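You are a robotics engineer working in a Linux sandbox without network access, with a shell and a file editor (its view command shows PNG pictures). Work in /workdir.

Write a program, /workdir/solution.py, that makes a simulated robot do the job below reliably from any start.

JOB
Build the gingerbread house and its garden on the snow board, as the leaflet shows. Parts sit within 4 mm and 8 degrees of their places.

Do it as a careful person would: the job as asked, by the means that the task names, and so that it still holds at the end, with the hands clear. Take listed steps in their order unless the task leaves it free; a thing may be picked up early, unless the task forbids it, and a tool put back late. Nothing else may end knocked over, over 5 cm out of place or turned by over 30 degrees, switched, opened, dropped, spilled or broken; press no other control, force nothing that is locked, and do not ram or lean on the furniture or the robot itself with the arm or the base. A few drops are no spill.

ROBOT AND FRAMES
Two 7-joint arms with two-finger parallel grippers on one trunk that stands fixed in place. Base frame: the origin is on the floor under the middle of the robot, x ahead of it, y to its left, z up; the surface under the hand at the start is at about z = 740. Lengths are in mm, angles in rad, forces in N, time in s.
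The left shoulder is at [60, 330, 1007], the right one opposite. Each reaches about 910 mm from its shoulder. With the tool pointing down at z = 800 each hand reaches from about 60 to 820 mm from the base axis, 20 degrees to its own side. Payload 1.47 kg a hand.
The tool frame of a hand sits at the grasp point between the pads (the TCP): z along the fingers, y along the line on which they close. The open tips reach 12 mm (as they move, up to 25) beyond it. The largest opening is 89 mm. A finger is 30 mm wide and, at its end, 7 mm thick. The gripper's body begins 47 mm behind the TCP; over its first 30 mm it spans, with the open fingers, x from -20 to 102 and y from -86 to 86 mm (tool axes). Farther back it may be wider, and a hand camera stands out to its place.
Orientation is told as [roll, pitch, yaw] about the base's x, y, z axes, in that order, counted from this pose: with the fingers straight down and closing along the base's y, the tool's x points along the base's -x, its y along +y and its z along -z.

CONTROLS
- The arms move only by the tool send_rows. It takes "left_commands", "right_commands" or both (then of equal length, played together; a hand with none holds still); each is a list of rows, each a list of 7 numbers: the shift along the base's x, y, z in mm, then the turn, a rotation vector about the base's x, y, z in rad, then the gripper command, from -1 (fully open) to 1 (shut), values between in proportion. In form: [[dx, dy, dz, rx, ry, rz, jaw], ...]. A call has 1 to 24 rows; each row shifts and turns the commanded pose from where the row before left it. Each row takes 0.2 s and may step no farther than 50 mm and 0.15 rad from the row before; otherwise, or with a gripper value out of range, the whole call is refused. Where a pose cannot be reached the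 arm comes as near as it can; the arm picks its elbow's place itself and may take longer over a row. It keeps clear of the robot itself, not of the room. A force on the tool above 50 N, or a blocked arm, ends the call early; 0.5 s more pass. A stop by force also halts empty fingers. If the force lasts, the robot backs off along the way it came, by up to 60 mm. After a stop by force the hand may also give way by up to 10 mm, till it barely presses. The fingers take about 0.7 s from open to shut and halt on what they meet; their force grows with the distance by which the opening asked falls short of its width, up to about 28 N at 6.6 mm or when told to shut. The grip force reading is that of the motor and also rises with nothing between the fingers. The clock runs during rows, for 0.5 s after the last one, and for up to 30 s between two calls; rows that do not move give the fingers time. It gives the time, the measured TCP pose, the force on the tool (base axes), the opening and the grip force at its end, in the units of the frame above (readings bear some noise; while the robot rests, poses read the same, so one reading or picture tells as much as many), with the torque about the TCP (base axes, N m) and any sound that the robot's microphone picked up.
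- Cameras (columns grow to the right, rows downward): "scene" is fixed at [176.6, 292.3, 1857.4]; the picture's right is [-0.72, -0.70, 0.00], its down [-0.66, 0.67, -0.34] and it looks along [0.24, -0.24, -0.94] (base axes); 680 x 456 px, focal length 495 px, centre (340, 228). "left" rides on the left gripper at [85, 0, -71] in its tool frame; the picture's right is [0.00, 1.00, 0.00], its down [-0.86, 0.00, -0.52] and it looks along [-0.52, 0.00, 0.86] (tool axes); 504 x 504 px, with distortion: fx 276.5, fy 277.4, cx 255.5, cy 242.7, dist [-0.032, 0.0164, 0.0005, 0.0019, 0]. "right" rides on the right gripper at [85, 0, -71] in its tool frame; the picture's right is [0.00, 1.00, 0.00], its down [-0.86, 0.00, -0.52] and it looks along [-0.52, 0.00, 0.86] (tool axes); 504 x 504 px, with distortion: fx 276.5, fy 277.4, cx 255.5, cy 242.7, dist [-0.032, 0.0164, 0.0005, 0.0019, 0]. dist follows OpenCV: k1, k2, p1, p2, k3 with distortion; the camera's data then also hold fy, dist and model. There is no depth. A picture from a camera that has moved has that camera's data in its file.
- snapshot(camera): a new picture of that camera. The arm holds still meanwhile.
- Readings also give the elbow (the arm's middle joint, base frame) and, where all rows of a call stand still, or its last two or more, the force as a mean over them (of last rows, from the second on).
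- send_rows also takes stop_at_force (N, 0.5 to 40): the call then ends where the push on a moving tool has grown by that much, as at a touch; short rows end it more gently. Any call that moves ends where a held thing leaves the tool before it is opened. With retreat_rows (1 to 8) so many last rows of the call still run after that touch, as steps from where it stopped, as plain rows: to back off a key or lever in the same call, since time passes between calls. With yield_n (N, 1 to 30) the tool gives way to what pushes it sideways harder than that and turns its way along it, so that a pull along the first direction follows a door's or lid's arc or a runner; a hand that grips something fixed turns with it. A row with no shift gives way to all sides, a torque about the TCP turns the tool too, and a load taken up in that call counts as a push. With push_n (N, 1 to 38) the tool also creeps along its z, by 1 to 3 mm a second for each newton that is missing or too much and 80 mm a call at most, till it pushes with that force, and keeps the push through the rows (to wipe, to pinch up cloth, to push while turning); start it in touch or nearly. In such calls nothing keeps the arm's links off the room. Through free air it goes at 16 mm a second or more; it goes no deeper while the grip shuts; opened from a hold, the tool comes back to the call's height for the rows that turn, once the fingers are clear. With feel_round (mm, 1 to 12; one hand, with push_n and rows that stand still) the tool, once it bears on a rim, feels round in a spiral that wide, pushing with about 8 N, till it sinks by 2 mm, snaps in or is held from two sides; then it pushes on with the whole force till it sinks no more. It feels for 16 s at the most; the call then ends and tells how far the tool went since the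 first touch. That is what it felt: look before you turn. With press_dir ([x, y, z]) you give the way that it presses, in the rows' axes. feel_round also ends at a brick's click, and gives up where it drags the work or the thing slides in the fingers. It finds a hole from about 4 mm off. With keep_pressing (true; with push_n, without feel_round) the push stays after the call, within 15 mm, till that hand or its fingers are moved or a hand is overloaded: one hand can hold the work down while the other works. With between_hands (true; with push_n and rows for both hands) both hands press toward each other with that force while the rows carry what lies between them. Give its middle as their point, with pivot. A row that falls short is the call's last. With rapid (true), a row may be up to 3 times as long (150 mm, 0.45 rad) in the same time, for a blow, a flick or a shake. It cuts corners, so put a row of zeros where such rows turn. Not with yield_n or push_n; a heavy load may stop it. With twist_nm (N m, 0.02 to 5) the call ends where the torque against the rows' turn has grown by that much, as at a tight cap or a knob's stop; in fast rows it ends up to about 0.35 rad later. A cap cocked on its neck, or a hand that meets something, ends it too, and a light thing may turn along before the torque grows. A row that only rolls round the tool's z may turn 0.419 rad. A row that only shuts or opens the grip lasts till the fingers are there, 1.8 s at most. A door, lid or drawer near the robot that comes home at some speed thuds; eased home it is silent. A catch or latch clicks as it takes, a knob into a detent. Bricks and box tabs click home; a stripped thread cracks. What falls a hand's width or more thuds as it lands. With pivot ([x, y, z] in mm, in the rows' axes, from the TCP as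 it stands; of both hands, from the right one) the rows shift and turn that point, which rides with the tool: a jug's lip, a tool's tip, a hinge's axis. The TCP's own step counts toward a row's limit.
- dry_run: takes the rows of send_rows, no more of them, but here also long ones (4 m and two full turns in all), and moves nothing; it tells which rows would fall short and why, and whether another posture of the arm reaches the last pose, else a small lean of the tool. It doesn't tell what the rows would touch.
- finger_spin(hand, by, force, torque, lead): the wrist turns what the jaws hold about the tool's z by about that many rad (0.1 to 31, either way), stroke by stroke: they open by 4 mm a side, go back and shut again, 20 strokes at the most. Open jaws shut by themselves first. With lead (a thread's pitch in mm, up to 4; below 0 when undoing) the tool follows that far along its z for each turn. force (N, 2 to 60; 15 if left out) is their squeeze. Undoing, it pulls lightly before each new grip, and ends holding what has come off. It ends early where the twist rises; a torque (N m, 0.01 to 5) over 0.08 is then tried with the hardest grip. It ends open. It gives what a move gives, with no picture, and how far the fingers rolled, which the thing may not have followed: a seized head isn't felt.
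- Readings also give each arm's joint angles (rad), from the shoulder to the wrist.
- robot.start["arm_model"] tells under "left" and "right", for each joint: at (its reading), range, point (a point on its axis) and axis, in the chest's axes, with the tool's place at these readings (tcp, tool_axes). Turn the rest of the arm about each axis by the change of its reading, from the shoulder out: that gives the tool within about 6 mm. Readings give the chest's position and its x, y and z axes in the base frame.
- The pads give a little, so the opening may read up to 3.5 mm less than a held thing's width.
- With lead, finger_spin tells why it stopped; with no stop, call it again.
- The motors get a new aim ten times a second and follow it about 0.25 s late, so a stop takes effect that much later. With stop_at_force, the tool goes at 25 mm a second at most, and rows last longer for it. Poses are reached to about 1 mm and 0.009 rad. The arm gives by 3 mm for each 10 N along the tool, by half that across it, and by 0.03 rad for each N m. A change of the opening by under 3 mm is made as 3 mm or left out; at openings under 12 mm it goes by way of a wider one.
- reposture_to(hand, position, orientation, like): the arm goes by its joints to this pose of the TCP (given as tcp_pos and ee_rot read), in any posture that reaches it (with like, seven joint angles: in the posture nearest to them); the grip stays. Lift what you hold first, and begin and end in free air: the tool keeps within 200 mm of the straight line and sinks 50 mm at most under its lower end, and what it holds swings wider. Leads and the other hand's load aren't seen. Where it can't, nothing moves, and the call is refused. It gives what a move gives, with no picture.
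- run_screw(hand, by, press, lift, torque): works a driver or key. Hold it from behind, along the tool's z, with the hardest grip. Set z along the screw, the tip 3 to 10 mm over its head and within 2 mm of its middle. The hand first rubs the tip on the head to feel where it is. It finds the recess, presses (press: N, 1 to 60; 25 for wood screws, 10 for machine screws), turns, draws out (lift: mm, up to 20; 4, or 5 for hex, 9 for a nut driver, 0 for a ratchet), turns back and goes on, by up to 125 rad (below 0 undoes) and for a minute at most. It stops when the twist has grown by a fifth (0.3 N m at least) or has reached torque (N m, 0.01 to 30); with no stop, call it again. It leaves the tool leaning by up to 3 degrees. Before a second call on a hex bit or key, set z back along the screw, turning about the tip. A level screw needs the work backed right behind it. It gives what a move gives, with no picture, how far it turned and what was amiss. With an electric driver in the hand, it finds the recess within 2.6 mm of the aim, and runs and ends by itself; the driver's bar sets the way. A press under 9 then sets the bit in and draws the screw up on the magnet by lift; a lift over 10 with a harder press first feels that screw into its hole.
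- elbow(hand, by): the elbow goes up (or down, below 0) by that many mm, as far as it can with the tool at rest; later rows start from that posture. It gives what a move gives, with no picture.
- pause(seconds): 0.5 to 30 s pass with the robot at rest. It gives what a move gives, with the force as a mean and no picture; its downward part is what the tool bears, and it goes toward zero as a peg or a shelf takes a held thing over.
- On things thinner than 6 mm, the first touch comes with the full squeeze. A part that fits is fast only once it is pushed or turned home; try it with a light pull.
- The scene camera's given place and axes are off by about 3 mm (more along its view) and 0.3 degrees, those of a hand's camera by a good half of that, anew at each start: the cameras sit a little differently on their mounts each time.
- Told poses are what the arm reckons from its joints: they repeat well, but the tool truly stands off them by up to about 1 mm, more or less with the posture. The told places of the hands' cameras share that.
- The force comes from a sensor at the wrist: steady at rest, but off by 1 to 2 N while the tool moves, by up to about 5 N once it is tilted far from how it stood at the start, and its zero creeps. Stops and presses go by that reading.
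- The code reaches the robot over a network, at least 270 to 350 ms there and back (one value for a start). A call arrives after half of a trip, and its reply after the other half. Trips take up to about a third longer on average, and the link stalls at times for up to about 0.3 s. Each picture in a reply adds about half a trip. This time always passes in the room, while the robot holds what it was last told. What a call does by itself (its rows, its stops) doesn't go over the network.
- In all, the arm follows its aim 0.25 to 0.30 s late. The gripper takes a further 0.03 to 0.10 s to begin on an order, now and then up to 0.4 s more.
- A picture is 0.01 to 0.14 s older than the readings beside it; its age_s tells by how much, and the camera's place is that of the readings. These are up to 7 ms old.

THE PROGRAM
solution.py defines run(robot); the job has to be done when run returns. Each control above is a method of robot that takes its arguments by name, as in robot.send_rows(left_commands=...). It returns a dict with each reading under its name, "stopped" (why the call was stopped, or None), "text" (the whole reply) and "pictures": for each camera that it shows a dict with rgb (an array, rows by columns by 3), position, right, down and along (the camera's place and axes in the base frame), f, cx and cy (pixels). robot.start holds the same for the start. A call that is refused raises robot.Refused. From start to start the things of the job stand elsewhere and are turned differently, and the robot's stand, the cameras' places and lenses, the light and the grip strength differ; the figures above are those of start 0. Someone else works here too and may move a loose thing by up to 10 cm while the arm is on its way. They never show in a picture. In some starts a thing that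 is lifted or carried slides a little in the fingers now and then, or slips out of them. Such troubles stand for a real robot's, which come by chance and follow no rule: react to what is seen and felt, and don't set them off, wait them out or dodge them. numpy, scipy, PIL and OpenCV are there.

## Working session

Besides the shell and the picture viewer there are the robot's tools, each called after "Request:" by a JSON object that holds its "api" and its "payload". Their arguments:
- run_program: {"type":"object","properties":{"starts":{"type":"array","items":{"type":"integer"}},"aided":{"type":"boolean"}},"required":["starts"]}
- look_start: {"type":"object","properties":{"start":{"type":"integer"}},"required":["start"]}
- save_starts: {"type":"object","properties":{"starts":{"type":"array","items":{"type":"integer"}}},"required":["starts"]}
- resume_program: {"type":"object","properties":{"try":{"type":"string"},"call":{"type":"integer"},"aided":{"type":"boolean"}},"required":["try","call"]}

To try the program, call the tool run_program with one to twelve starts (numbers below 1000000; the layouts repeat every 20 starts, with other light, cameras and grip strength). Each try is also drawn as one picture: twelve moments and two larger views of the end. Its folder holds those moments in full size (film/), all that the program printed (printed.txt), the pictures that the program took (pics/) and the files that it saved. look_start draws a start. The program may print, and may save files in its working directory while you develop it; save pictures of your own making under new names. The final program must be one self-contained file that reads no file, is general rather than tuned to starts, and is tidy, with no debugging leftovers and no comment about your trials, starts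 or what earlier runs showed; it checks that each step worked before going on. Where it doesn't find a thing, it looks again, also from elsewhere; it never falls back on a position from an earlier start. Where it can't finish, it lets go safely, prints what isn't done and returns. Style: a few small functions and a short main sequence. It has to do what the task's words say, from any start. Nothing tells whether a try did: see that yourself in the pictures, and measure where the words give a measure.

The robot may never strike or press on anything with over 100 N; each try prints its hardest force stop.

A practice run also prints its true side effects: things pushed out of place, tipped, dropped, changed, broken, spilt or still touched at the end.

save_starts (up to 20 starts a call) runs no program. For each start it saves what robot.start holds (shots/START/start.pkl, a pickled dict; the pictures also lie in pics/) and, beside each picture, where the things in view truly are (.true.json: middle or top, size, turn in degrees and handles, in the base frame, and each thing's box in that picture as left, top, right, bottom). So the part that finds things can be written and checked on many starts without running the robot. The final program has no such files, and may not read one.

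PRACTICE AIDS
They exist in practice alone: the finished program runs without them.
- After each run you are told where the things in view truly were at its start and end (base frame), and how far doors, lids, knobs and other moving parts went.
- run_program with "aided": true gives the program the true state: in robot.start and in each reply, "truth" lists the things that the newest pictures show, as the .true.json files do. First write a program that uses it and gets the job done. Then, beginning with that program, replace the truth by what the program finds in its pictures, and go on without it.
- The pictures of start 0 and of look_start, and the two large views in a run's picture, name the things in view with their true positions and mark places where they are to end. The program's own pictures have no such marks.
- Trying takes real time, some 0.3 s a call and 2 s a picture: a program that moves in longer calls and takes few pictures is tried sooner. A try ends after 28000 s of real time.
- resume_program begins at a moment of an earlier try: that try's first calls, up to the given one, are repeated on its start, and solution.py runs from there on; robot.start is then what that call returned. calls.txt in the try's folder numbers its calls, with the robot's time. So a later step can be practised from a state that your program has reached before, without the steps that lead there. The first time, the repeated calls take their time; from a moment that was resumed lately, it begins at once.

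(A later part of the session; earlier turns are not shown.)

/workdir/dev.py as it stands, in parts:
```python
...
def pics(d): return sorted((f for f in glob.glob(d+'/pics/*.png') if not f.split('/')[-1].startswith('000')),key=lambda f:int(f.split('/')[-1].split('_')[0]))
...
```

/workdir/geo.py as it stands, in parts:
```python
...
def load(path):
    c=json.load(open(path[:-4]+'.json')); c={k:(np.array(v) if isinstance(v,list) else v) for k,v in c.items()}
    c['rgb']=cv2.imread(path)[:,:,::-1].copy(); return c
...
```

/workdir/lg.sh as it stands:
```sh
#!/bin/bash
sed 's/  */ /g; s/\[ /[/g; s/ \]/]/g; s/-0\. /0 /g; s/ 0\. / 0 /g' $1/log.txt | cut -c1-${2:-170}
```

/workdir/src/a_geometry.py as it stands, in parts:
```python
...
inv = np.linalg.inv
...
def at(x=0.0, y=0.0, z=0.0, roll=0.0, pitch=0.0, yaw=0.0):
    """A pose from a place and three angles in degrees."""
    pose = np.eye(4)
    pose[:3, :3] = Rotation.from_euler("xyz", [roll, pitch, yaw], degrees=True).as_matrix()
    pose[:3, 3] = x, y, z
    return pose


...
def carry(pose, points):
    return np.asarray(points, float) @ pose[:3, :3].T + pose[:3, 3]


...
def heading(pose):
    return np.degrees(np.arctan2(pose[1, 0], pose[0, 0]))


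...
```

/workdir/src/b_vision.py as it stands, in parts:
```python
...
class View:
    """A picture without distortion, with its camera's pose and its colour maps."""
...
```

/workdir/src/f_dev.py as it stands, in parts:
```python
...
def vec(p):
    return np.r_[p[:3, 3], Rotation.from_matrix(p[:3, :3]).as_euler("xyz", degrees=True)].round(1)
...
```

View /workdir/tmp/a.png

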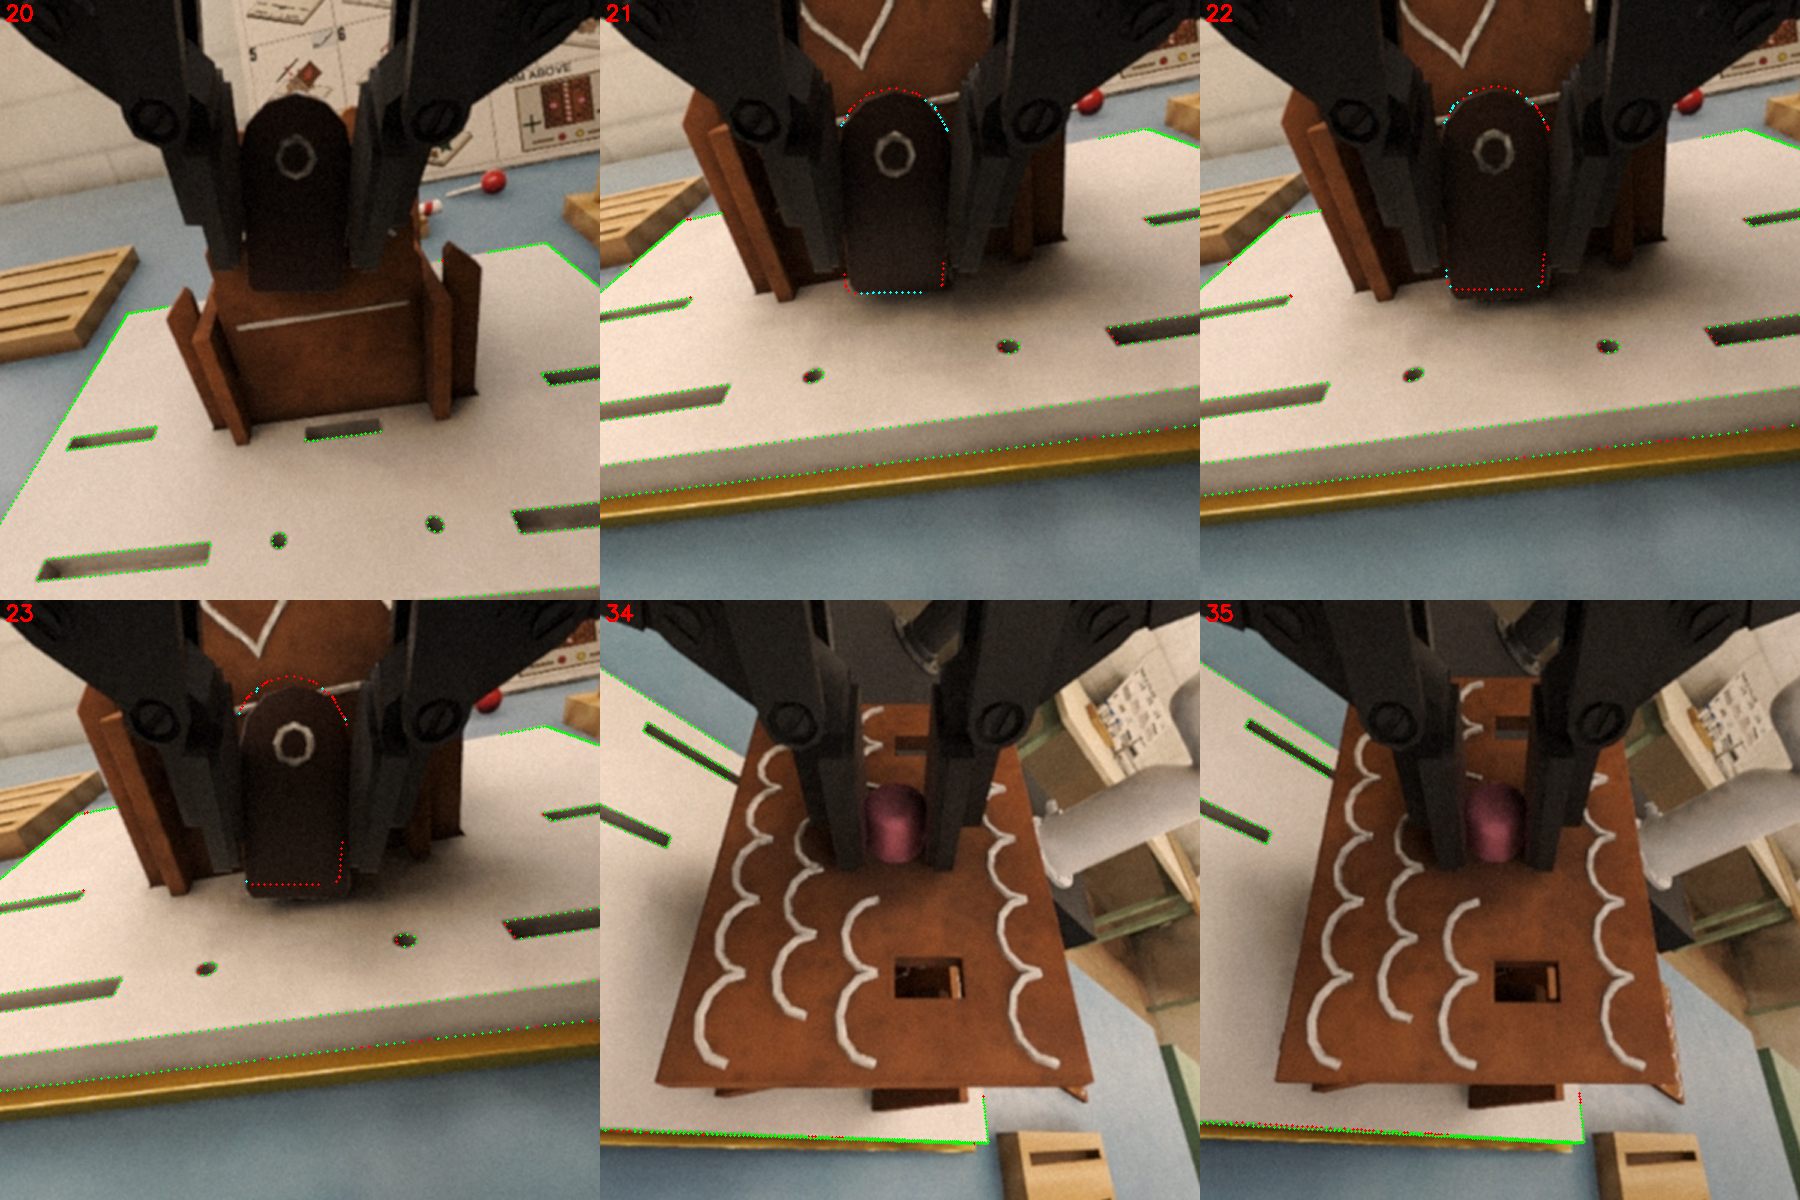

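```bash
cd /workdir && cat > t11.py <<'E'
from dev import *
for d in sorted(glob.glob(f'runs/{sys.argv[1]}*')):
    R=pickle.load(open(d+'/records.pkl','rb')); T=pickle.load(open(d+'/end.pkl','rb')); b=[t for t in T if t['name']=='snow board'][0]
    true=at(*b['centre'][:2],760,yaw=b['yaw'])@at(y=2)
    P=pics(d); print(d)
    seen={}
    for r in R:
        side=P[r['pic']-1].split('_')[-1][:-4]
        if side not in seen:
            told=View(load(P[r['pic']-1])).pose; seen[side]=vec(inv(told)@r['view']); print(side,'mount',seen[side], 'cam in tool',vec(inv(r['tool'])@told))
    for r in R:
        if r['name']!='snow board': continue
        side=P[r['pic']-1].split('_')[-1][:-4]
        p=carry(inv(true),r['tool'][:3,3]); p[2]=0; p[:2]=np.clip(p[:2],[-120,-85],[120,85])
        e=carry(r['pose'],p)-carry(true,p); flat=at(yaw=heading(r['tool']))
        print(r['pic'],side[0],'h',round(r['tool'][2,3]-760),'yaw',round(heading(r['tool'])),'base',e.round(1),'tool',(flat[:3,:3].T@e).round(1),'rot',vec(inv(true)@r['pose'])[3:])
E
python3 t11.py 018_start101 | cut -c1-150; python3 t11.py 018_start100 | cut -c1-150 | head -50
```

```text
runs/018_start101
left mount [-0.2  2.2 -0.9 -0.   0.  -0. ] cam in tool [ 84.4   0.8 -70.9 -31.3  -0.1  90.1]
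right mount [ 0.2 -0.7  1.  -0.   0.  -0.1] cam in tool [ 84.5   0.2 -70.3 -31.1  -0.2  90. ]
4 l h 200 yaw -84 base [ 1.3  0.8 -0.4] tool [-0.6  1.3 -0.4] rot [0.2 0.  0.1]
5 l h 132 yaw -84 base [ 1.1  0.8 -0.5] tool [-0.7  1.2 -0.5] rot [0.2 0.  0.1]
6 l h 187 yaw -84 base [ 1.2  0.8 -0.3] tool [-0.6  1.2 -0.3] rot [ 0.3 -0.   0.2]
8 l h 201 yaw -84 base [ 1.3  0.8 -0.8] tool [-0.7  1.4 -0.8] rot [0.3 0.  0.2]
9 l h 130 yaw -84 base [ 1.2  0.6 -0.6] tool [-0.5  1.3 -0.6] rot [0.2 0.  0.1]
10 l h 186 yaw -84 base [ 1.4  0.7 -0.9] tool [-0.5  1.5 -0.9] rot [0.3 0.  0.2]
12 l h 205 yaw 6 base [ 0.9  3.3 -0.8] tool [ 1.2  3.2 -0.8] rot [0.2 0.1 0.2]
13 l h 147 yaw 6 base [ 0.7  3.  -0.9] tool [ 1.   2.9 -0.9] rot [0.1 0.2 0.2]
14 l h 134 yaw 6 base [ 0.7  3.  -1.1] tool [ 1.1  2.9 -1.1] rot [0.2 0.1 0.2]
16 l h 205 yaw 6 base [ 0.9  3.2 -0.9] tool [ 1.2  3.  -0.9] rot [0.2 0.1 0.2]
17 l h 147 yaw 6 base [ 0.4  2.8 -0.8] tool [ 0.7  2.8 -0.8] rot [0.1 0.2 0.2]
18 l h 133 yaw 6 base [ 0.4  3.1 -1. ] tool [ 0.8  3.  -1. ] rot [0.1 0.2 0.2]
20 r h 117 yaw -179 base [ 0.1 -0.6 -0.4] tool [-0.1  0.6 -0.4] rot [ 0.1 -0.   0.1]
21 r h 47 yaw -179 base [-0.1 -0.8 -0.2] tool [ 0.1  0.8 -0.2] rot [ 0.1 -0.   0.1]
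22 r h 47 yaw -179 base [ 0.  -0.8 -0.1] tool [-0.   0.8 -0.1] rot [ 0.1 -0.   0.1]
23 r h 44 yaw -179 base [ 0.2 -0.9 -0.1] tool [-0.1  0.9 -0.1] rot [ 0.2 -0.   0.1]
24 r h 42 yaw -179 base [ 0.2 -0.8 -0.1] tool [-0.1  0.8 -0.1] rot [ 0.1 -0.   0.1]
33 r h 195 yaw 6 base [1.5 1.4 0.9] tool [1.6 1.2 0.9] rot [0.1 0.2 0.2]
34 r h 134 yaw 6 base [1.5 1.3 1.1] tool [1.6 1.1 1.1] rot [0.1 0.1 0.3]
35 r h 134 yaw 6 base [1.6 0.9 0.7] tool [1.7 0.7 0.7] rot [0.1 0.2 0.2]
36 r h 133 yaw 1 base [1.4 0.7 0.7] tool [1.5 0.7 0.7] rot [0.2 0.3 0.1]
37 r h 136 yaw -4 base [1.3 0.8 0.8] tool [1.2 0.9 0.8] rot [0.1 0.3 0.1]
38 r h 134 yaw -8 base [1.3 0.7 0.9] tool [1.2 0.9 0.9] rot [0.1 0.3 0.2]
39 r h 135 yaw -12 base [1.3 1.1 1.1] tool [1.  1.3 1.1] rot [0.1 0.2 0.2]
40 r h 134 yaw -7 base [1.4 0.9 0.8] tool [1.3 1.  0.8] rot [0.1 0.3 0.1]
41 r h 135 yaw 0 base [1.6 0.8 1. ] tool [1.6 0.8 1. ] rot [0.1 0.3 0.2]
42 r h 136 yaw 0 base [1.5 0.8 0.8] tool [1.5 0.8 0.8] rot [0.1 0.3 0.2]
44 r h 195 yaw -174 base [ 0.4 -2.7  1.1] tool [-0.1  2.7  1.1] rot [-0.   0.3  0.4]
45 r h 139 yaw -174 base [ 1.  -0.8  0.3] tool [-0.9  0.9  0.3] rot [0.1 0.1 0.4]
46 r h 136 yaw -174 base [ 0.6 -0.6  0.4] tool [-0.6  0.6  0.4] rot [0.1 0.  0.3]
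47 r h 183 yaw 179 base [0.9 0.  0.5] tool [-0.9 -0.1  0.5] rot [0.1 0.1 0.1]
49 l h 195 yaw 6 base [ 0.4  2.2 -1.3] tool [ 0.6  2.2 -1.3] rot [0.1 0.  0.3]
50 l h 135 yaw 6 base [ 0.5  1.9 -1.3] tool [ 0.7  1.8 -1.3] rot [0.1 0.1 0.2]
51 l h 134 yaw 6 base [ 0.4  2.5 -1.2] tool [ 0.7  2.4 -1.2] rot [0.1 0.1 0.3]
52 l h 135 yaw 10 base [ 0.4  2.3 -1.4] tool [ 0.8  2.2 -1.4] rot [0.1 0.1 0.4]
53 l h 181 yaw 12 base [ 0.3  2.5 -1.5] tool [ 0.9  2.4 -1.5] rot [0.1 0.1 0.3]
55 r h 222 yaw 7 base [0.9 1.7 0.1] tool [1.1 1.6 0.1] rot [-0.1  0.2  0.1]
56 r h 165 yaw 6 base [0.9 1.1 0.3] tool [1.  1.  0.3] rot [-0.1  0.2  0.1]
57 r h 224 yaw 6 base [0.8 1.6 0.3] tool [1.  1.5 0.3] rot [-0.1  0.2  0.1]
59 r h 131 yaw 96 base [-0.6  0.3  0.2] tool [0.4 0.6 0.2] rot [-0.   0.1 -0. ]
60 r h 60 yaw 96 base [-0.4  0.4  0.3] tool [0.5 0.4 0.3] rot [-0.  0.  0.]
61 r h 116 yaw 96 base [-0.4  0.2  0.3] tool [0.2 0.4 0.3] rot [-0.   0.   0.1]
63 r h 131 yaw -84 base [1.7 0.1 0.7] tool [0.1 1.7 0.7] rot [0.2 0.1 0.1]
64 r h 61 yaw -84 base [ 1.6 -0.5  0.7] tool [0.7 1.5 0.7] rot [0.2 0.1 0.1]
65 r h 116 yaw -84 base [ 1.9 -0.1  0.4] tool [0.3 1.8 0.4] rot [0.3 0.2 0.1]
67 r h 185 yaw 6 base [0.4 2.5 0. ] tool [0.6 2.4 0. ] rot [ 0.3  0.2 -0.7]
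68 r h 125 yaw 5 base [0.5 1.9 0. ] tool [0.7 1.9 0. ] rot [ 0.3  0.2 -0.8]
69 r h 142 yaw 5 base [0.7 2.4 0.3] tool [0.9 2.3 0.3] rot [ 0.2  0.3 -0.7]
71 r h 184 yaw 6 base [ 1.   0.8 -0. ] tool [ 1.1  0.7 -0. ] rot [0.1 0.4 0.3]
72 r h 126 yaw 7 base [1.  0.6 0. ] tool [1.  0.4 0. ] rot [0.1 0.4 0.2]
73 r h 142 yaw 7 base [1.2 0.8 0.1] tool [1.3 0.7 0.1] rot [0.1 0.3 0.3]
75 r h 115 yaw -172 base [-0.3 -1.2  0.8] tool [0.4 1.2 0.8] rot [0.  0.1 0.1]
76 r h 44 yaw -172 base [-0.4 -1.3  0.9] tool [0.5 1.3 0.9] rot [0.2 0.1 0. ]
77 r h 100 yaw -174 base [-0.2 -0.9  0.6] tool [0.3 0.9 0.6] rot [ 0.1 -0.1  0.1]
79 r h 115 yaw -176 base [ 0.4 -0.6  0.3] tool [-0.4  0.7  0.3] rot [ 0.1 -0.1  0.1]
80 r h 44 yaw -175 base [-0.  -0.4  0.4] tool [0.1 0.4 0.4] rot [ 0.2 -0.1 -0.1]
81 r h 99 yaw -174 base [-0.1 -0.3  0.5] tool [0.1 0.3 0.5] rot [ 0.2 -0.1 -0. ]
83 r h 123 yaw 111 base [-1.  -0.1 -0.2] tool [ 0.3  0.9 -0.2] rot [ 0.3 -0.  -0.1]
84 r h 53 yaw 111 base [-0.7  0.3 -0. ] tool [ 0.5  0.6 -0. ] rot [ 0.2 -0.  -0.1]
85 r h 115 yaw 111 base [-1.2  0.8 -0. ] tool [ 1.2  0.8 -0. ] rot [0.3 0.  0.1]
88 r h 123 yaw 156 base [-0.5 -0.4  0.6] tool [0.3 0.6 0.6] rot [ 0.1 -0.  -0.1]
89 r h 55 yaw 156 base [-2.   0.   0.8] tool [1.8 0.8 0.8] rot [ 0.1  0.  -0.4]
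90 r h 113 yaw 156 base [-0.7 -0.3  0.7] tool [0.5 0.6 0.7] rot [ 0.1 -0.  -0.1]
runs/018_start100
left mount [ 1.1 -1.5  3.9  0.   0.  -0.1] cam in tool [ 85.5  -1.1 -71.1 -31.1  -0.   90. ]
right mount [-1.7  1.3 -0.8  0.  -0.  -0.1] cam in tool [ 84.9   0.  -70.4 -31.2  -0.1  90. ]
4 l h 201 yaw -92 base [-0.5  1.   0.6] tool [-1.  -0.6  0.6] rot [ 0.2 -0.1  0.2]
5 l h 131 yaw -92 base [-0.5  0.9  0.3] tool [-0.9 -0.5  0.3] rot [0.3 0.  0.2]
6 l h 186 yaw -92 base [-0.5  1.   0.4] tool [-1.  -0.5  0.4] rot [ 0.2 -0.   0.2]
8 l h 202 yaw -92 base [-0.7  0.6 -0.3] tool [-0.6 -0.7 -0.3] rot [ 0.1 -0.1  0.2]
9 l h 142 yaw -92 base [-0.5  0.8 -0.2] tool [-0.8 -0.5 -0.2] rot [0.2 0.  0.2]
10 l h 199 yaw -92 base [-0.7  0.7 -0.3] tool [-0.7 -0.7 -0.3] rot [ 0.1 -0.   0.2]
12 l h 206 yaw -2 base [-0.9  1.6 -0.3] tool [-0.9  1.5 -0.3] rot [-0.1 -0.1  0.3]
13 l h 148 yaw -2 base [-1.4  1.5 -0.2] tool [-1.4  1.4 -0.2] rot [-0.1  0.1  0.2]
14 l h 132 yaw -2 base [-0.9  1.5  0. ] tool [-0.9  1.4  0. ] rot [-0.1 -0.   0.3]
16 l h 206 yaw -2 base [-1.4  1.5 -0.4] tool [-1.4  1.5 -0.4] rot [-0.1  0.   0.2]
17 l h 148 yaw -2 base [-1.6  1.3 -0.3] tool [-1.6  1.3 -0.3] rot [-0.2  0.   0.3]
18 l h 133 yaw -2 base [-1.7  1.5 -0.1] tool [-1.8  1.5 -0.1] rot [-0.1  0.   0.2]
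20 r h 119 yaw 174 base [-0.2  0.3 -0.1] tool [ 0.3 -0.2 -0.1] rot [0.1 0.  0.4]
21 r h 49 yaw 173 base [-0.7  0.3 -0.1] tool [ 0.7 -0.2 -0.1] rot [ 0.  -0.   0.3]
22 r h 105 yaw 178 base [-0.3  0.  -0.2] tool [ 0.3 -0.  -0.2] rot [0.1 0.  0.4]
24 l h 195 yaw -2 base [-1.2  1.8  0.7] tool [-1.2  1.7  0.7] rot [-0.  -0.   0.3]
25 l h 135 yaw -2 base [-1.1  1.8  0.6] tool [-1.2  1.7  0.6] rot [-0.  -0.   0.3]
26 l h 178 yaw -1 base [-1.   1.6  0.6] tool [-1.   1.6  0.6] rot [-0.  -0.   0.3]
28 l h 194 yaw -2 base [-1.5  1.1 -0.2] tool [-1.5  1.1 -0.2] rot [0.  0.  0.3]
29 l h 134 yaw -1 base [-1.5  1.1 -0.4] tool [-1.5  1.1 -0.4] rot [ 0.1 -0.   0.4]
30 l h 177 yaw -2 base [-1.5  1.2 -0.4] tool [-1.6  1.1 -0.4] rot [0.1 0.  0.3]
32 l h 222 yaw -2 base [-1.1  1.6 -0.2] tool [-1.2  1.6 -0.2] rot [-0.1  0.   0.2]
33 l h 165 yaw -2 base [-1.1  1.6 -0.3] tool [-1.2  1.6 -0.3] rot [-0.1  0.   0.2]
34 l h 223 yaw -2 base [-1.4  1.6 -0.3] tool [-1.5  1.6 -0.3] rot [-0.   0.   0.2]
36 l h 128 yaw -92 base [-1.   0.9 -0.2] tool [-0.9 -1.  -0.2] rot [-0.1  0.1  0.2]
37 l h 58 yaw -92 base [-1.7  0.7 -0.2] tool [-0.6 -1.7 -0.2] rot [0.1 0.  0.2]
38 l h 115 yaw -92 base [-1.1  0.8 -0.4] tool [-0.8 -1.1 -0.4] rot [0.3 0.  0.2]
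40 r h 130 yaw -92 base [ 0.1  0.3 -0.1] tool [-0.3  0.1 -0.1] rot [0.1 0.1 0.4]
41 r h 60 yaw -92 base [ 0.3  0.3 -0. ] tool [-0.3  0.3 -0. ] rot [0.  0.1 0.4]
42 r h 116 yaw -92 base [ 0.2  0.1 -0. ] tool [-0.1  0.2 -0. ] rot [0.1 0.1 0.4]
44 l h 182 yaw -2 base [-1.6  2.9  0.4] tool [-1.7  2.9  0.4] rot [0.1 0.1 0.3]
45 l h 125 yaw -2 base [-1.8  2.   0. ] tool [-1.9  2.   0. ] rot [ 0.1 -0.   0.7]
46 l h 139 yaw -1 base [-2.2  2.3 -0. ] tool [-2.2  2.2 -0. ] rot [ 0.1 -0.1  0.7]
48 r h 184 yaw -1 base [ 0.2 -0.4 -0.2] tool [ 0.2 -0.4 -0.2] rot [ 0.1 -0.1  0.7]
49 r h 126 yaw -2 base [-0.2 -0.4 -0.2] tool [-0.2 -0.4 -0.2] rot [ 0.1 -0.2  0.8]
50 r h 143 yaw -1 base [ 0.1 -0.3 -0. ] tool [ 0.1 -0.3 -0. ] rot [ 0.1 -0.2  0.8]
52 r h 113 yaw -180 base [-0.7 -0.1 -0.4] tool [ 0.7  0.1 -0.4] rot [ 0.  -0.2  0.3]
53 r h 49 yaw 180 base [-1.   0.2  0.1] tool [ 1.  -0.2  0.1] rot [0.  0.  0.4]
54 r h 104 yaw 179 base [-1.  -0.3  0.3] tool [1.  0.3 0.3] rot [ 0.1 -0.   0.4]
56 r h 115 yaw 177 base [-0.3  0.3  0. ] tool [ 0.4 -0.3  0. ] rot [ 0.1 -0.   0.4]
57 r h 50 yaw 177 base [-0.3  0.2  0.3] tool [ 0.3 -0.2  0.3] rot [0.1 0.1 0.3]
58 r h 106 yaw 179 base [-0.2  0.  -0.1] tool [ 0.2 -0.  -0.1] rot [0.1 0.  0.4]
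61 l h 122 yaw -136 base [-1.2  0.1 -0.1] tool [ 0.8 -0.9 -0.1] rot [ 0.  -0.   0.2]
62 l h 52 yaw -137 base [-1.7  0.3  0.1] tool [ 1.  -1.4  0.1] rot [0.1 0.1 0.1]
63 l h 51 yaw -137 base [-1.9 -0.4  0. ] tool [ 1.7 -1.   0. ] rot [0.1 0.1 0.1]
64 l h 50 yaw -137 base [-1.7 -0.4  0.3] tool [ 1.6 -0.8  0.3] rot [0.1 0.1 0.1]
65 l h 49 yaw -137 base [-2.  -0.7 -0. ] tool [ 1.9 -0.9 -0. ] rot [0.1 0.1 0.1]
```

```bash
cd /workdir && ./lg.sh runs/018_start101 140 | awk '/== red/,/END/' | grep -v " find \|fit snow\|grip 0\|grip 1\|END"; echo; ./lg.sh runs/018_start106 140 | grep -v " find \|fit snow\|rack\|grip 0\|grip 1\|END\|plan\|slide\|upright\|STOP"
```

```text
[1403.8 c746 p81] == red lollipop
[1403.8 c746 p81] plan red lollipop: right cost 0.88 grip [-18.9 0 8.2 0 -39. 0.] goal [-27. -80. 32. 0 0. 15.]
[1422.1 c752 p82] fit red lollipop d [-0.3 -0.4 -1.6 -0.1 0 0.] share 0.88 n 118 true: [-0.6 -0.3 -0.7] yaw 87 tilt 78/78
[1445.3 c765 p83] hand red lollipop pinch 5.2 width 21.6 true: [1.5 -0.5 -1.2] yaw 78 tilt 6/0
[1455.1 c770 p84] gauge [0.1 -8.2 0.6] F [-3.3 2.4 1.] true: [2.1 -0.2 -0.1] yaw 78 tilt 6/1
[1455.1 c770 p84] fit red lollipop d [0.5 -0.8 0 0.4 0 -0.] share 0.69 n 106 true: [2.1 -0.2 0.5] yaw 78 tilt 6/1
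[1460.0 c772 p84] dip [0. 0.] at [-0.1 0.1 -0.3] F [-3.3 2.2 0.9]
[1463.8 c774 p84] dip [1. -0.5] at [0.9 -0.5 -0.3] F [-3.4 2.3 1.2]
[1467.9 c776 p84] dip [-0.5 1.5] at [-0.7 1.2 -1.2] F [-3. 2.3 1.]
[1472.1 c778 p84] dip [-1. -1.5] at [-1. -1.3 -1.3] F [-3.2 2.5 1.2]
[1476.3 c780 p84] dip [1.5 1.5] at [1.4 2. -1.6] F [-3.2 2.4 1.4]
[1480.0 c782 p84] dip [1. -2.] at [1.2 -1.5 0.1] F [-3.1 2.3 1.5]
[1485.0 c784 p84] dip [-2.5 0.5] at [-2.2 0 -4.1] F [-3.3 2.5 1.]
[1487.7 c785 p84] push [-2.1 0.7 3.9 0 -0.1 0.] F [-3.3 2.3 1.4]
[1489.0 c786 p84] push [-2.1 0.7 3.8 0 -0.1 -0.] F [-3.2 2.1 1.6]
[1494.8 c791 p85] fit red lollipop d [-0.5 0.3 1.1 0 -0.1 0.1] share 0.71 n 69 true: [2. 1. -0.5] yaw 81 tilt 0/0
[1494.8 c791 p85] == yellow lollipop
[1494.8 c791 p85] plan yellow lollipop: right cost 0.22 grip [-17.9 0 3.8 0 78. 180.] goal [374.9 -450.2 751. 0 78. 45.]
[1523.2 c797 p86] fit yellow lollipop d [-0.8 0.6 -3.5 8.3 0.1 -1.8] share 0.67 n 91 true: [-1. 2.5 -2.5] yaw 78 tilt 78/78
[1555.6 c813 p86] plan yellow lollipop: right cost 0.82 grip [-18.9 0 8.2 0 -39. 0.] goal [27. -80. 32. 0 0. 60.]
[1572.2 c819 p87] fit yellow lollipop d [0.1 0.4 1.4 0 0. -0.] share 0.75 n 122 true: [-0.1 0.5 1.] yaw 86 tilt 78/78
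[1600.7 c833 p88] hand yellow lollipop pinch 4.5 width 21.6 true: [-1.7 0 -3.2] yaw 78 tilt 3/0
[1610.0 c838 p89] gauge [0.2 -6.8 1.9] F [-2.8 2. 0.2] true: [-1.6 0.3 -2.2] yaw 78 tilt 3/0
[1610.0 c838 p89] fit yellow lollipop d [-1.3 -0.4 0 0.2 -0.9 0.] share 0.47 n 106 true: [-1.6 0.3 -0.3] yaw 78 tilt 3/0
[1614.8 c840 p89] dip [0. 0.] at [-0.1 0.1 -0.3] F [-2.7 1.9 0.2]
[1618.5 c842 p89] dip [0.5 -1.] at [0.4 -1.1 -0.4] F [-3. 1.6 0.3]
[1623.3 c844 p89] dip [0.5 1.5] at [1.2 1.7 -4.7] F [-2.6 2.1 -0.1]
[1627.5 c845 p89] push [2. 0.6 -0.3 0.2 -0.4 0.4] F [-2.9 1.8 0.]
[1633.3 c850 p90] fit yellow lollipop d [-0.2 0.3 -0.3 0.4 -0.1 0.2] share 0.53 n 74 true: [-0.6 0.1 -0.2] yaw 78 tilt 4/0

[59.5 c30 p4] == back gable
[69.2 c35 p5] fit back gable d [0 -0.3 0 -0.2 0 -0.2] share 0.81 n 361 true: [1.2 -0.1 1.] yaw 0 tilt 0/0
[85.8 c45 p6] hand back gable pinch 26.1 width 5.9 true: [2.5 -0.3 1.5] yaw 0 tilt 3/3
[96.2 c50 p7] gauge [-0.1 -8.9 -2.5] F [-0.3 -0.1 0.4] true: [1.9 -0.6 1.] yaw -0 tilt 3/3
[101.7 c52 p7] dip [0. 0.] at [0. -0.7 -5.4] F [0.1 0 -0.7]
[109.6 c55 p7] push [-3. 0 0.6 -0.1 0.4 0.] F [-0.1 0.1 0.5]
[115.5 c60 p8] fit back gable d [0.8 -0.6 -0.4 0.3 0.1 0.5] share 0.91 n 307 true: [-0.2 -1.1 0.7] yaw -0 tilt 0/0
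[115.5 c60 p8] == front gable
[123.4 c65 p9] fit front gable d [0.3 -0.4 0 -0.2 0.1 0.1] share 0.75 n 293 true: [0.9 -0.2 1.5] yaw 1 tilt 0/0
[140.0 c75 p10] hand front gable pinch 25.5 width 5.9 true: [0.1 0.1 2.1] yaw -0 tilt 3/3
[150.0 c80 p11] gauge [-0.9 -9. -1.6] F [-0.1 0 0.] true: [0.5 -0.3 1.8] yaw -0 tilt 3/3
[155.6 c82 p11] dip [0. 0.] at [0.3 0 -5.] F [0.2 0 -0.7]
[162.5 c85 p11] push [-0.8 1. 0.5 -0.1 0.5 0.3] F [-0.3 0.6 0.5]
[168.4 c90 p12] fit front gable d [1.2 -0.5 0.1 -0.6 0.7 -0.1] share 0.89 n 279 true: [0.2 -0.2 1.3] yaw -0 tilt 0/0
[168.4 c90 p12] == right wall
[177.0 c95 p13] fit right wall d [0.2 -0.1 0 -0.1 0 -0.1] share 0.70 n 212 true: [1.4 0 0.6] yaw 0 tilt 0/0
[196.5 c106 p14] hand right wall pinch 26.6 width 5.6 true: [0.3 0 1.2] yaw -0 tilt 0/0
[207.0 c112 p15] touch [0. 0.] at [-0.5 0.1 -1.2] F [-0.2 0.4 -0.5] true: [1.9 -0.3 13.9] yaw -1 tilt 0/0
[216.1 c114 p15] push [-0.2 0 0.6 -0.1 0 0.3] F [0.1 0.5 0.2]
[222.0 c119 p16] fit right wall d [-0.4 0.9 -0.1 -0.1 -0.3 0.3] share 0.92 n 109 true: [0.1 -0.7 0.6] yaw 1 tilt 0/0
[222.0 c119 p16] == left wall
[231.7 c124 p17] fit left wall d [0.2 -0.2 0 0.1 0.1 -0.1] share 0.60 n 210 true: [1.2 -0.5 0.5] yaw 0 tilt 0/0
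[251.5 c135 p18] hand left wall pinch 26.3 width 5.6 true: [0.2 -0.3 -1.5] yaw -0 tilt 1/0
[262.0 c141 p19] touch [0. 0.] at [0.1 -0.2 -1.] F [-0.3 0.3 -0.5] true: [0.6 -0.5 11.5] yaw 0 tilt 1/1
[270.9 c143 p19] push [-0.2 -1. 2.7 0.2 -0.2 0.2] F [0. 0.3 0.]
[272.4 c144 p19] push [0.1 -1.3 2.4 0.2 -0.3 0.2] F [-0.2 0.3 0.]
[278.2 c149 p20] fit left wall d [-0.5 -0.3 -0.1 0.1 0.8 0.7] share 0.95 n 100 true: [0.2 -0.6 0.6] yaw 1 tilt 0/0
[278.2 c149 p20] == door
[296.9 c158 p21] fit door d [0 0.1 -0.1 0 0 -0.] share 0.92 n 75 true: [0.2 -0.2 0.8] yaw -0 tilt 0/0
[316.6 c170 p22] hand door pinch 13.7 width 31.6 true: [-0.2 0 -1.1] yaw 0 tilt 10/10
[326.4 c175 p23] gauge [0.2 -8.4 1.8] F [-0.4 0.4 -0.4] true: [-0.6 -0.4 -1.3] yaw -0 tilt 10/10
[326.4 c175 p23] fit door d [0. 0.7 0 -0.3 0 0.1] share 0.70 n 54 true: [-0.3 -0.4 0.5] yaw -0 tilt 10/10
[331.2 c177 p23] dip [0. 0.] at [-0.2 0.3 -0.2] F [0.2 0.3 -0.7]
[335.1 c179 p23] dip [0. -1.] at [0.2 -1.3 -0.3] F [0.2 0.1 -0.7]
[339.1 c181 p23] dip [0. 1.5] at [-0.1 1.5 -0.2] F [-0.1 0.2 -0.5]
[343.7 c183 p23] dip [0. -0.5] at [0.2 -0.5 -5.] F [-0.2 -0.1 -0.9]
[350.9 c186 p23] push [-1.1 0.9 0.1 0 -0.3 -0.3] F [-0.8 -0.1 0.5]
[356.8 c191 p24] fit door d [-0.4 0.4 -0.7 -0.3 -0.6 -0.5] share 0.57 n 75 true: [-1. 0 0.6] yaw -0 tilt 0/0
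[356.8 c191 p24] == roof panel
[365.9 c196 p25] fit roof panel d [-2. 0.9 -0.4 0 -0.1 -0.] share 0.79 n 307 true: [-2.1 0.6 -0.3] yaw -0 tilt 0/0
[388.7 c209 p26] hand roof panel pinch 4.8 width 17.7 true: [1.2 0.1 0.1] yaw -0 tilt 45/45
[388.7 c209 p26] hold roof panel d [1.6 -0.3 -0.5 -0.9 0.1 0.1] share 0.85
[394.3 c213 p27] hold roof panel d [0 -0.1 0.2 -0.1 -0.1 -0.1] share 0.90
[399.5 c215 p27] touch [0. 0.] at [0.2 0.9 -0.9] F [-0.8 -0.8 -0.9] true: [1.1 -0.9 12.5] yaw -0 tilt 46/45
[406.6 c217 p27] push [-0.9 1.3 0.2 -0.2 0.2 0.2] F [-0.4 -1.4 0.]
[412.5 c222 p28] fit roof panel d [-1. -1.7 -0.3 0.2 0.7 0.] share 0.89 n 160 true: [-0.7 -1.2 1.4] yaw -0 tilt 45/45
[412.5 c222 p28] == roof panel
[425.8 c229 p29] fit roof panel d [-0.6 -3.1 -0.7 -0.1 0.2 -0.] share 0.94 n 306 true: [-1.3 -1.9 -0.6] yaw -0 tilt 0/0
[440.6 c238 p29] grip 2.2 width 17.7 force 4.3
[448.8 c243 p30] hand roof panel pinch 5.5 width 17.7 true: [-0.7 -0.5 -0.2] yaw -0 tilt 45/45
[448.8 c243 p30] hold roof panel d [1.3 -0.5 -0.3 -1.3 -0.3 -0.3] share 0.82
[454.4 c247 p31] hold roof panel d [-0.6 -0.1 0.7 -0.1 0.6 0.1] share 0.88
[459.6 c249 p31] touch [0. 0.] at [0.2 0.5 -0.1] F [-0.1 0.3 -0.7] true: [-1.5 0.5 12.8] yaw 1 tilt 47/45
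[465.3 c250 p31] push [-0.4 -0.6 1.4 0 -0.3 0.2] F [-0.1 0.7 0.1]
[471.4 c255 p32] fit roof panel d [-0.7 -2.6 1.1 0.6 -0.3 0.2] share 0.98 n 111 true: [-2.4 -0.7 1.3] yaw -1 tilt 45/45
[471.4 c255 p32] == candy stick
[485.6 c262 p33] fit candy stick d [-1.9 -0.5 -0.2 0 0 -0.2] share 0.88 n 281 true: -
[507.2 c275 p34] hand candy stick pinch 6.1 width 12.1 true: -
[517.5 c281 p35] touch [0. 0.] at [0.1 -0.5 1.1] F [0.5 -0.6 0.4] true: -
[518.9 c282 p35] push [0 -0.5 1.1 0.3 -0.1 0.] F [0.2 -0.5 0.5]
[524.7 c287 p36] fit candy stick d [-0.2 -0.7 -0.2 -0.8 -0.2 -0.1] share 0.93 n 234 true: -
[524.7 c287 p36] == lower tree
[533.2 c292 p37] fit lower tree d [0. 0 0 0.1 0 -0.] share 0.68 n 113 true: [-0.8 0.1 -0.1] yaw -0 tilt 0/0
[550.4 c302 p38] hand lower tree pinch 24.7 width 5.6 true: [-1.2 -0.4 0.2] yaw 0 tilt 7/8
[560.7 c307 p39] gauge [-0.2 -8.4 -0.3] F [0.2 -0.3 0.6] true: [-0.9 0.1 0.2] yaw -0 tilt 7/8
[566.2 c309 p39] dip [0. 0.] at [-0.1 -1. -4.9] F [0.2 -0.1 0.]
[573.4 c312 p39] push [0.8 1.3 0.5 -0.4 -0.2 -0.1] F [0.6 -0.3 0.2]
[579.3 c317 p40] fit lower tree d [0. 0.8 0.3 0.2 -0.1 -1.4] share 0.62 n 114 true: [-0.1 0.3 -0.1] yaw -0 tilt 0/0
[579.3 c317 p40] == lower tree
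[587.5 c322 p41] fit lower tree d [-0.2 -0.1 0 0. 0 -0.] share 0.67 n 125 true: [-0.2 -0.3 -0.] yaw -0 tilt 0/0
[608.6 c333 p42] hand lower tree pinch 25.6 width 5.3 true: [0.2 0.3 -9.] yaw -0 tilt 8/8
[616.5 c338 p43] gauge [0.5 -9. 9.5] F [0.4 -0.5 0.6] true: [1.4 0.1 -9.1] yaw -0 tilt 8/8
[622.2 c340 p43] dip [0. 0.] at [0.6 0 -4.4] F [0.8 -0.3 -0.6]
[629.7 c343 p43] push [1.2 -0.5 0.5 -0.4 0 0.] F [1.1 -0.5 0.2]
[635.5 c348 p44] fit lower tree d [0 -0.5 0.3 -0.1 -0.4 -1.] share 0.81 n 120 true: [-0.2 -0.8 1.] yaw -0 tilt 0/0
[635.5 c348 p44] == upper tree
[648.2 c354 p45] fit upper tree d [0.1 0.3 0 -0.1 0 0.1] share 0.52 n 77 true: [2.7 0 0.5] yaw -0 tilt 0/0
[665.7 c364 p46] hand upper tree pinch 24.2 width 5.6 true: [4.4 0.3 -11.6] yaw -0 tilt 0/1
[676.0 c370 p47] touch [0. 0.] at [-0.7 0 -0.7] F [0.5 -0.3 0.] true: [5.1 0.4 0.5] yaw 0 tilt 1/1
[680.3 c371 p47] push [-0.3 0.3 11. -0.2 0.3 0.1] F [0. 0 1.7]
[681.7 c372 p47] push [-0.4 0.4 10.9 -0.2 0.3 0.1] F [0.1 0 1.3]
[688.0 c377 p48] fit upper tree d [-0.4 0.6 0.5 0.2 -1.1 0.] share 0.94 n 47 true: [-0.7 1.1 0.4] yaw 1 tilt 0/0
[688.0 c377 p48] == upper tree
[697.4 c382 p49] fit upper tree d [0.1 -0.1 0 -0.1 0 -0.1] share 0.61 n 82 true: [3. 0.1 1.3] yaw -0 tilt 0/0
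[715.0 c392 p50] hand upper tree pinch 24.1 width 5.6 true: [3. 1. 1.2] yaw 0 tilt 1/0
[725.9 c398 p51] touch [0. 0.] at [0.8 -0.9 -1.] F [0.3 -0.1 -0.6] true: [1.8 2.3 13.7] yaw -1 tilt 1/1
[729.5 c399 p51] push [1.2 -0.7 19.1 -0.5 -0.3 0.1] F [0.1 -0.2 1.]
[731.0 c400 p51] push [1.9 -0.6 19. -0.5 -0.3 0.1] F [0.1 -0.1 1.2]
[740.5 c405 p52] touch [0.5 -0.5] at [0. -0.3 -2.2] F [0. -0.5 -0.1] true: [4.4 0.7 14.8] yaw 0 tilt 1/1
[745.7 c406 p52] push [0.3 -0.7 -2.1 -0.9 0.2 -0.] F [-1.6 -1.2 3.4]
[752.0 c411 p53] fit upper tree d [0. -0.5 0.1 0.1 -0.1 0.2] share 0.81 n 68 true: [3.1 -0.3 -1.2] yaw -0 tilt 3/1
[752.0 c411 p53] == fence
[762.0 c416 p54] fit fence d [0. 0.2 0 -0.1 0 -0.] share 0.81 n 68 true: [-0.5 0.4 0.7] yaw -0 tilt 0/0
[778.7 c426 p55] hand fence pinch 10.5 width 63.9 true: [-0.7 0.4 -3.2] yaw -0 tilt 6/6
[787.9 c431 p56] gauge [0.7 -8.2 3.] F [0. 0.6 -0.5] true: [-0.3 -0.4 -2.4] yaw -0 tilt 5/6
[787.9 c431 p56] fit fence d [-0.2 0.4 -0.1 -0.3 -0.2 -0.] share 0.92 n 74 true: [-0.6 -0.5 0.6] yaw -0 tilt 5/6
[793.0 c433 p56] dip [0. 0.] at [0.3 0.1 -0.9] F [0. 0.3 0.]
[797.0 c435 p56] dip [0. -1.5] at [0 -1.1 -1.3] F [0.2 0.1 -0.2]
[801.3 c437 p56] dip [0. 1.5] at [-0.1 0.8 -1.5] F [0. 0 -0.1]
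[805.6 c439 p56] dip [0. 2.] at [0.4 1.6 -1.6] F [0.2 0.5 -0.2]
[810.0 c441 p56] dip [0. -2.5] at [-0.1 -1.9 -1.7] F [-0.2 0.4 0.3]
[814.4 c443 p56] dip [0. 3.] at [0.1 2.4 -2.] F [0.3 0.1 -0.8]
[819.1 c445 p56] dip [0. -3.] at [-0.1 -3.2 -2.6] F [-0.1 0.5 0.4]
[826.0 c448 p56] push [5.6 3.8 8.9 0.4 -0.5 0.] F [-0.1 0.2 -0.1]
[827.3 c449 p56] push [5.6 4. 8.4 0.4 -0.5 0.] F [-0.3 0.2 0.5]
[837.4 c454 p57] gauge [0.6 -7.9 -3.8] F [-0.3 0.2 0.2] true: [-0.6 -0.7 5.] yaw -0 tilt 5/5
[837.4 c454 p57] fit fence d [0.3 -1.1 0.1 -0.7 0.2 -0.1] share 0.89 n 71 true: [-0.2 -0.7 1.1] yaw -0 tilt 5/5
[842.1 c456 p57] dip [0. 0.] at [-0.2 -0.3 -0.] F [0. 0.3 0.1]
[846.7 c458 p57] dip [0. 1.] at [-0.2 1. -5.2] F [0.2 0.2 -0.6]
[853.3 c461 p57] push [0.7 -0.7 0.2 0.5 -0.3 -0.2] F [0.4 0 -0.3]
[859.2 c466 p58] fit fence d [0.5 0.1 0.5 0.3 -0.4 0.2] share 0.94 n 69 true: [0.1 -0.3 0.9] yaw -0 tilt 0/0
[859.2 c466 p58] == fence
[867.0 c471 p59] fit fence d [0.1 0.1 0 0 0 -0.] share 0.64 n 69 true: [-0.6 -0.4 0.5] yaw -0 tilt 0/0
[884.3 c481 p60] hand fence pinch 10.9 width 63.9 true: [-0.4 -0.1 1.1] yaw -0 tilt 5/5
[894.7 c486 p61] gauge [0.7 -7.5 -1.8] F [0.3 0.4 -0.1] true: [-0.8 -0.2 1.3] yaw -0 tilt 5/5
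[894.7 c486 p61] fit fence d [0.1 0.6 -0.1 -2.3 0.2 0.2] share 0.86 n 73 true: [-1. -0.2 -0.5] yaw -0 tilt 5/5
[899.5 c488 p61] dip [0. 0.] at [0.1 0 -0.] F [0.1 0.5 -0.5]
[903.5 c490 p61] dip [0. -1.5] at [-0.3 -2.2 -0.4] F [0.3 -0.1 0.1]
[908.3 c492 p61] dip [0. 1.5] at [0.1 1.3 -3.8] F [1.7 -0.2 0.2]
[915.3 c495 p61] push [-1.1 -1.4 0 -0.5 -0.1 0.1] F [0.6 0.3 0.6]
[921.2 c500 p62] fit fence d [-1. 0.3 -0.1 0 -0.1 0.3] share 0.96 n 68 true: [-1.5 0.1 0.3] yaw -0 tilt 0/0
[921.2 c500 p62] == red lollipop
[941.8 c506 p63] fit red lollipop d [-0.5 1.9 -1.6 -1.1 0 0.2] share 0.83 n 122 true: [-0.5 1.8 -0.6] yaw 89 tilt 78/78
[967.7 c519 p64] hand red lollipop pinch 5.0 width 21.7 true: [0.4 0.1 -0.5] yaw 79 tilt 1/1
[977.2 c524 p65] gauge [-0.1 -8.8 1.2] F [-0.9 0.1 0.2] true: [0 0.2 0.4] yaw 79 tilt 1/1
[977.2 c524 p65] fit red lollipop d [0 0.2 0 -0.2 0.5 0.] share 0.60 n 106 true: [0. 0.2 1.7] yaw 79 tilt 1/1
[982.0 c526 p65] dip [0. 0.] at [0.2 0.1 -0.5] F [-0.2 0.1 -0.1]
[986.8 c528 p65] dip [-1. -0.5] at [-0.6 -0.4 -5.8] F [-0.5 -0.3 -0.5]
[990.7 c529 p65] push [-0.9 -0.5 -0.5 0.1 0.4 -0.1] F [-0.4 0.2 0.5]
[996.6 c534 p66] fit red lollipop d [0.4 1.7 2.6 -1.1 0.2 0.] share 0.72 n 69 true: [1.6 1.6 1.9] yaw 79 tilt 6/0
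[996.6 c534 p66] == yellow lollipop
[1016.1 c540 p67] fit yellow lollipop d [-0.4 -1.4 -2. 0.4 0 -0.1] share 0.49 n 123 true: [-7.7 -5.2 -0.3] yaw -73 tilt 103/78
[1037.1 c551 p68] hand yellow lollipop pinch 3.6 width 22.3 true: [-7.3 -4.8 1.6] yaw -85 tilt 30/0
[1049.5 c557 p69] gauge [0.5 -6.8 -8.3] F [-0.8 0.6 -0.7] true: [-7. -4.3 2.3] yaw -86 tilt 31/0
[1049.5 c557 p69] fit yellow lollipop d [0.2 -0.1 0 0.1 -0.1 -0.] share 0.14 n 100 true: [-7. -4.3 -6.1] yaw -86 tilt 31/0
[1054.8 c559 p69] dip [0. 0.] at [-0.1 0 -5.3] F [-0.6 0.4 -0.1]
[1059.5 c560 p69] push [0.1 -0.1 -2.3 0.5 0.2 0.5] F [-1.1 0.9 0.4]
[1065.4 c565 p70] fit yellow lollipop d [0.1 0.4 0.5 1.1 -0.1 -0.] share 0.25 n 75 true: [-12.6 -10. -10.6] yaw -75 tilt 66/0
```

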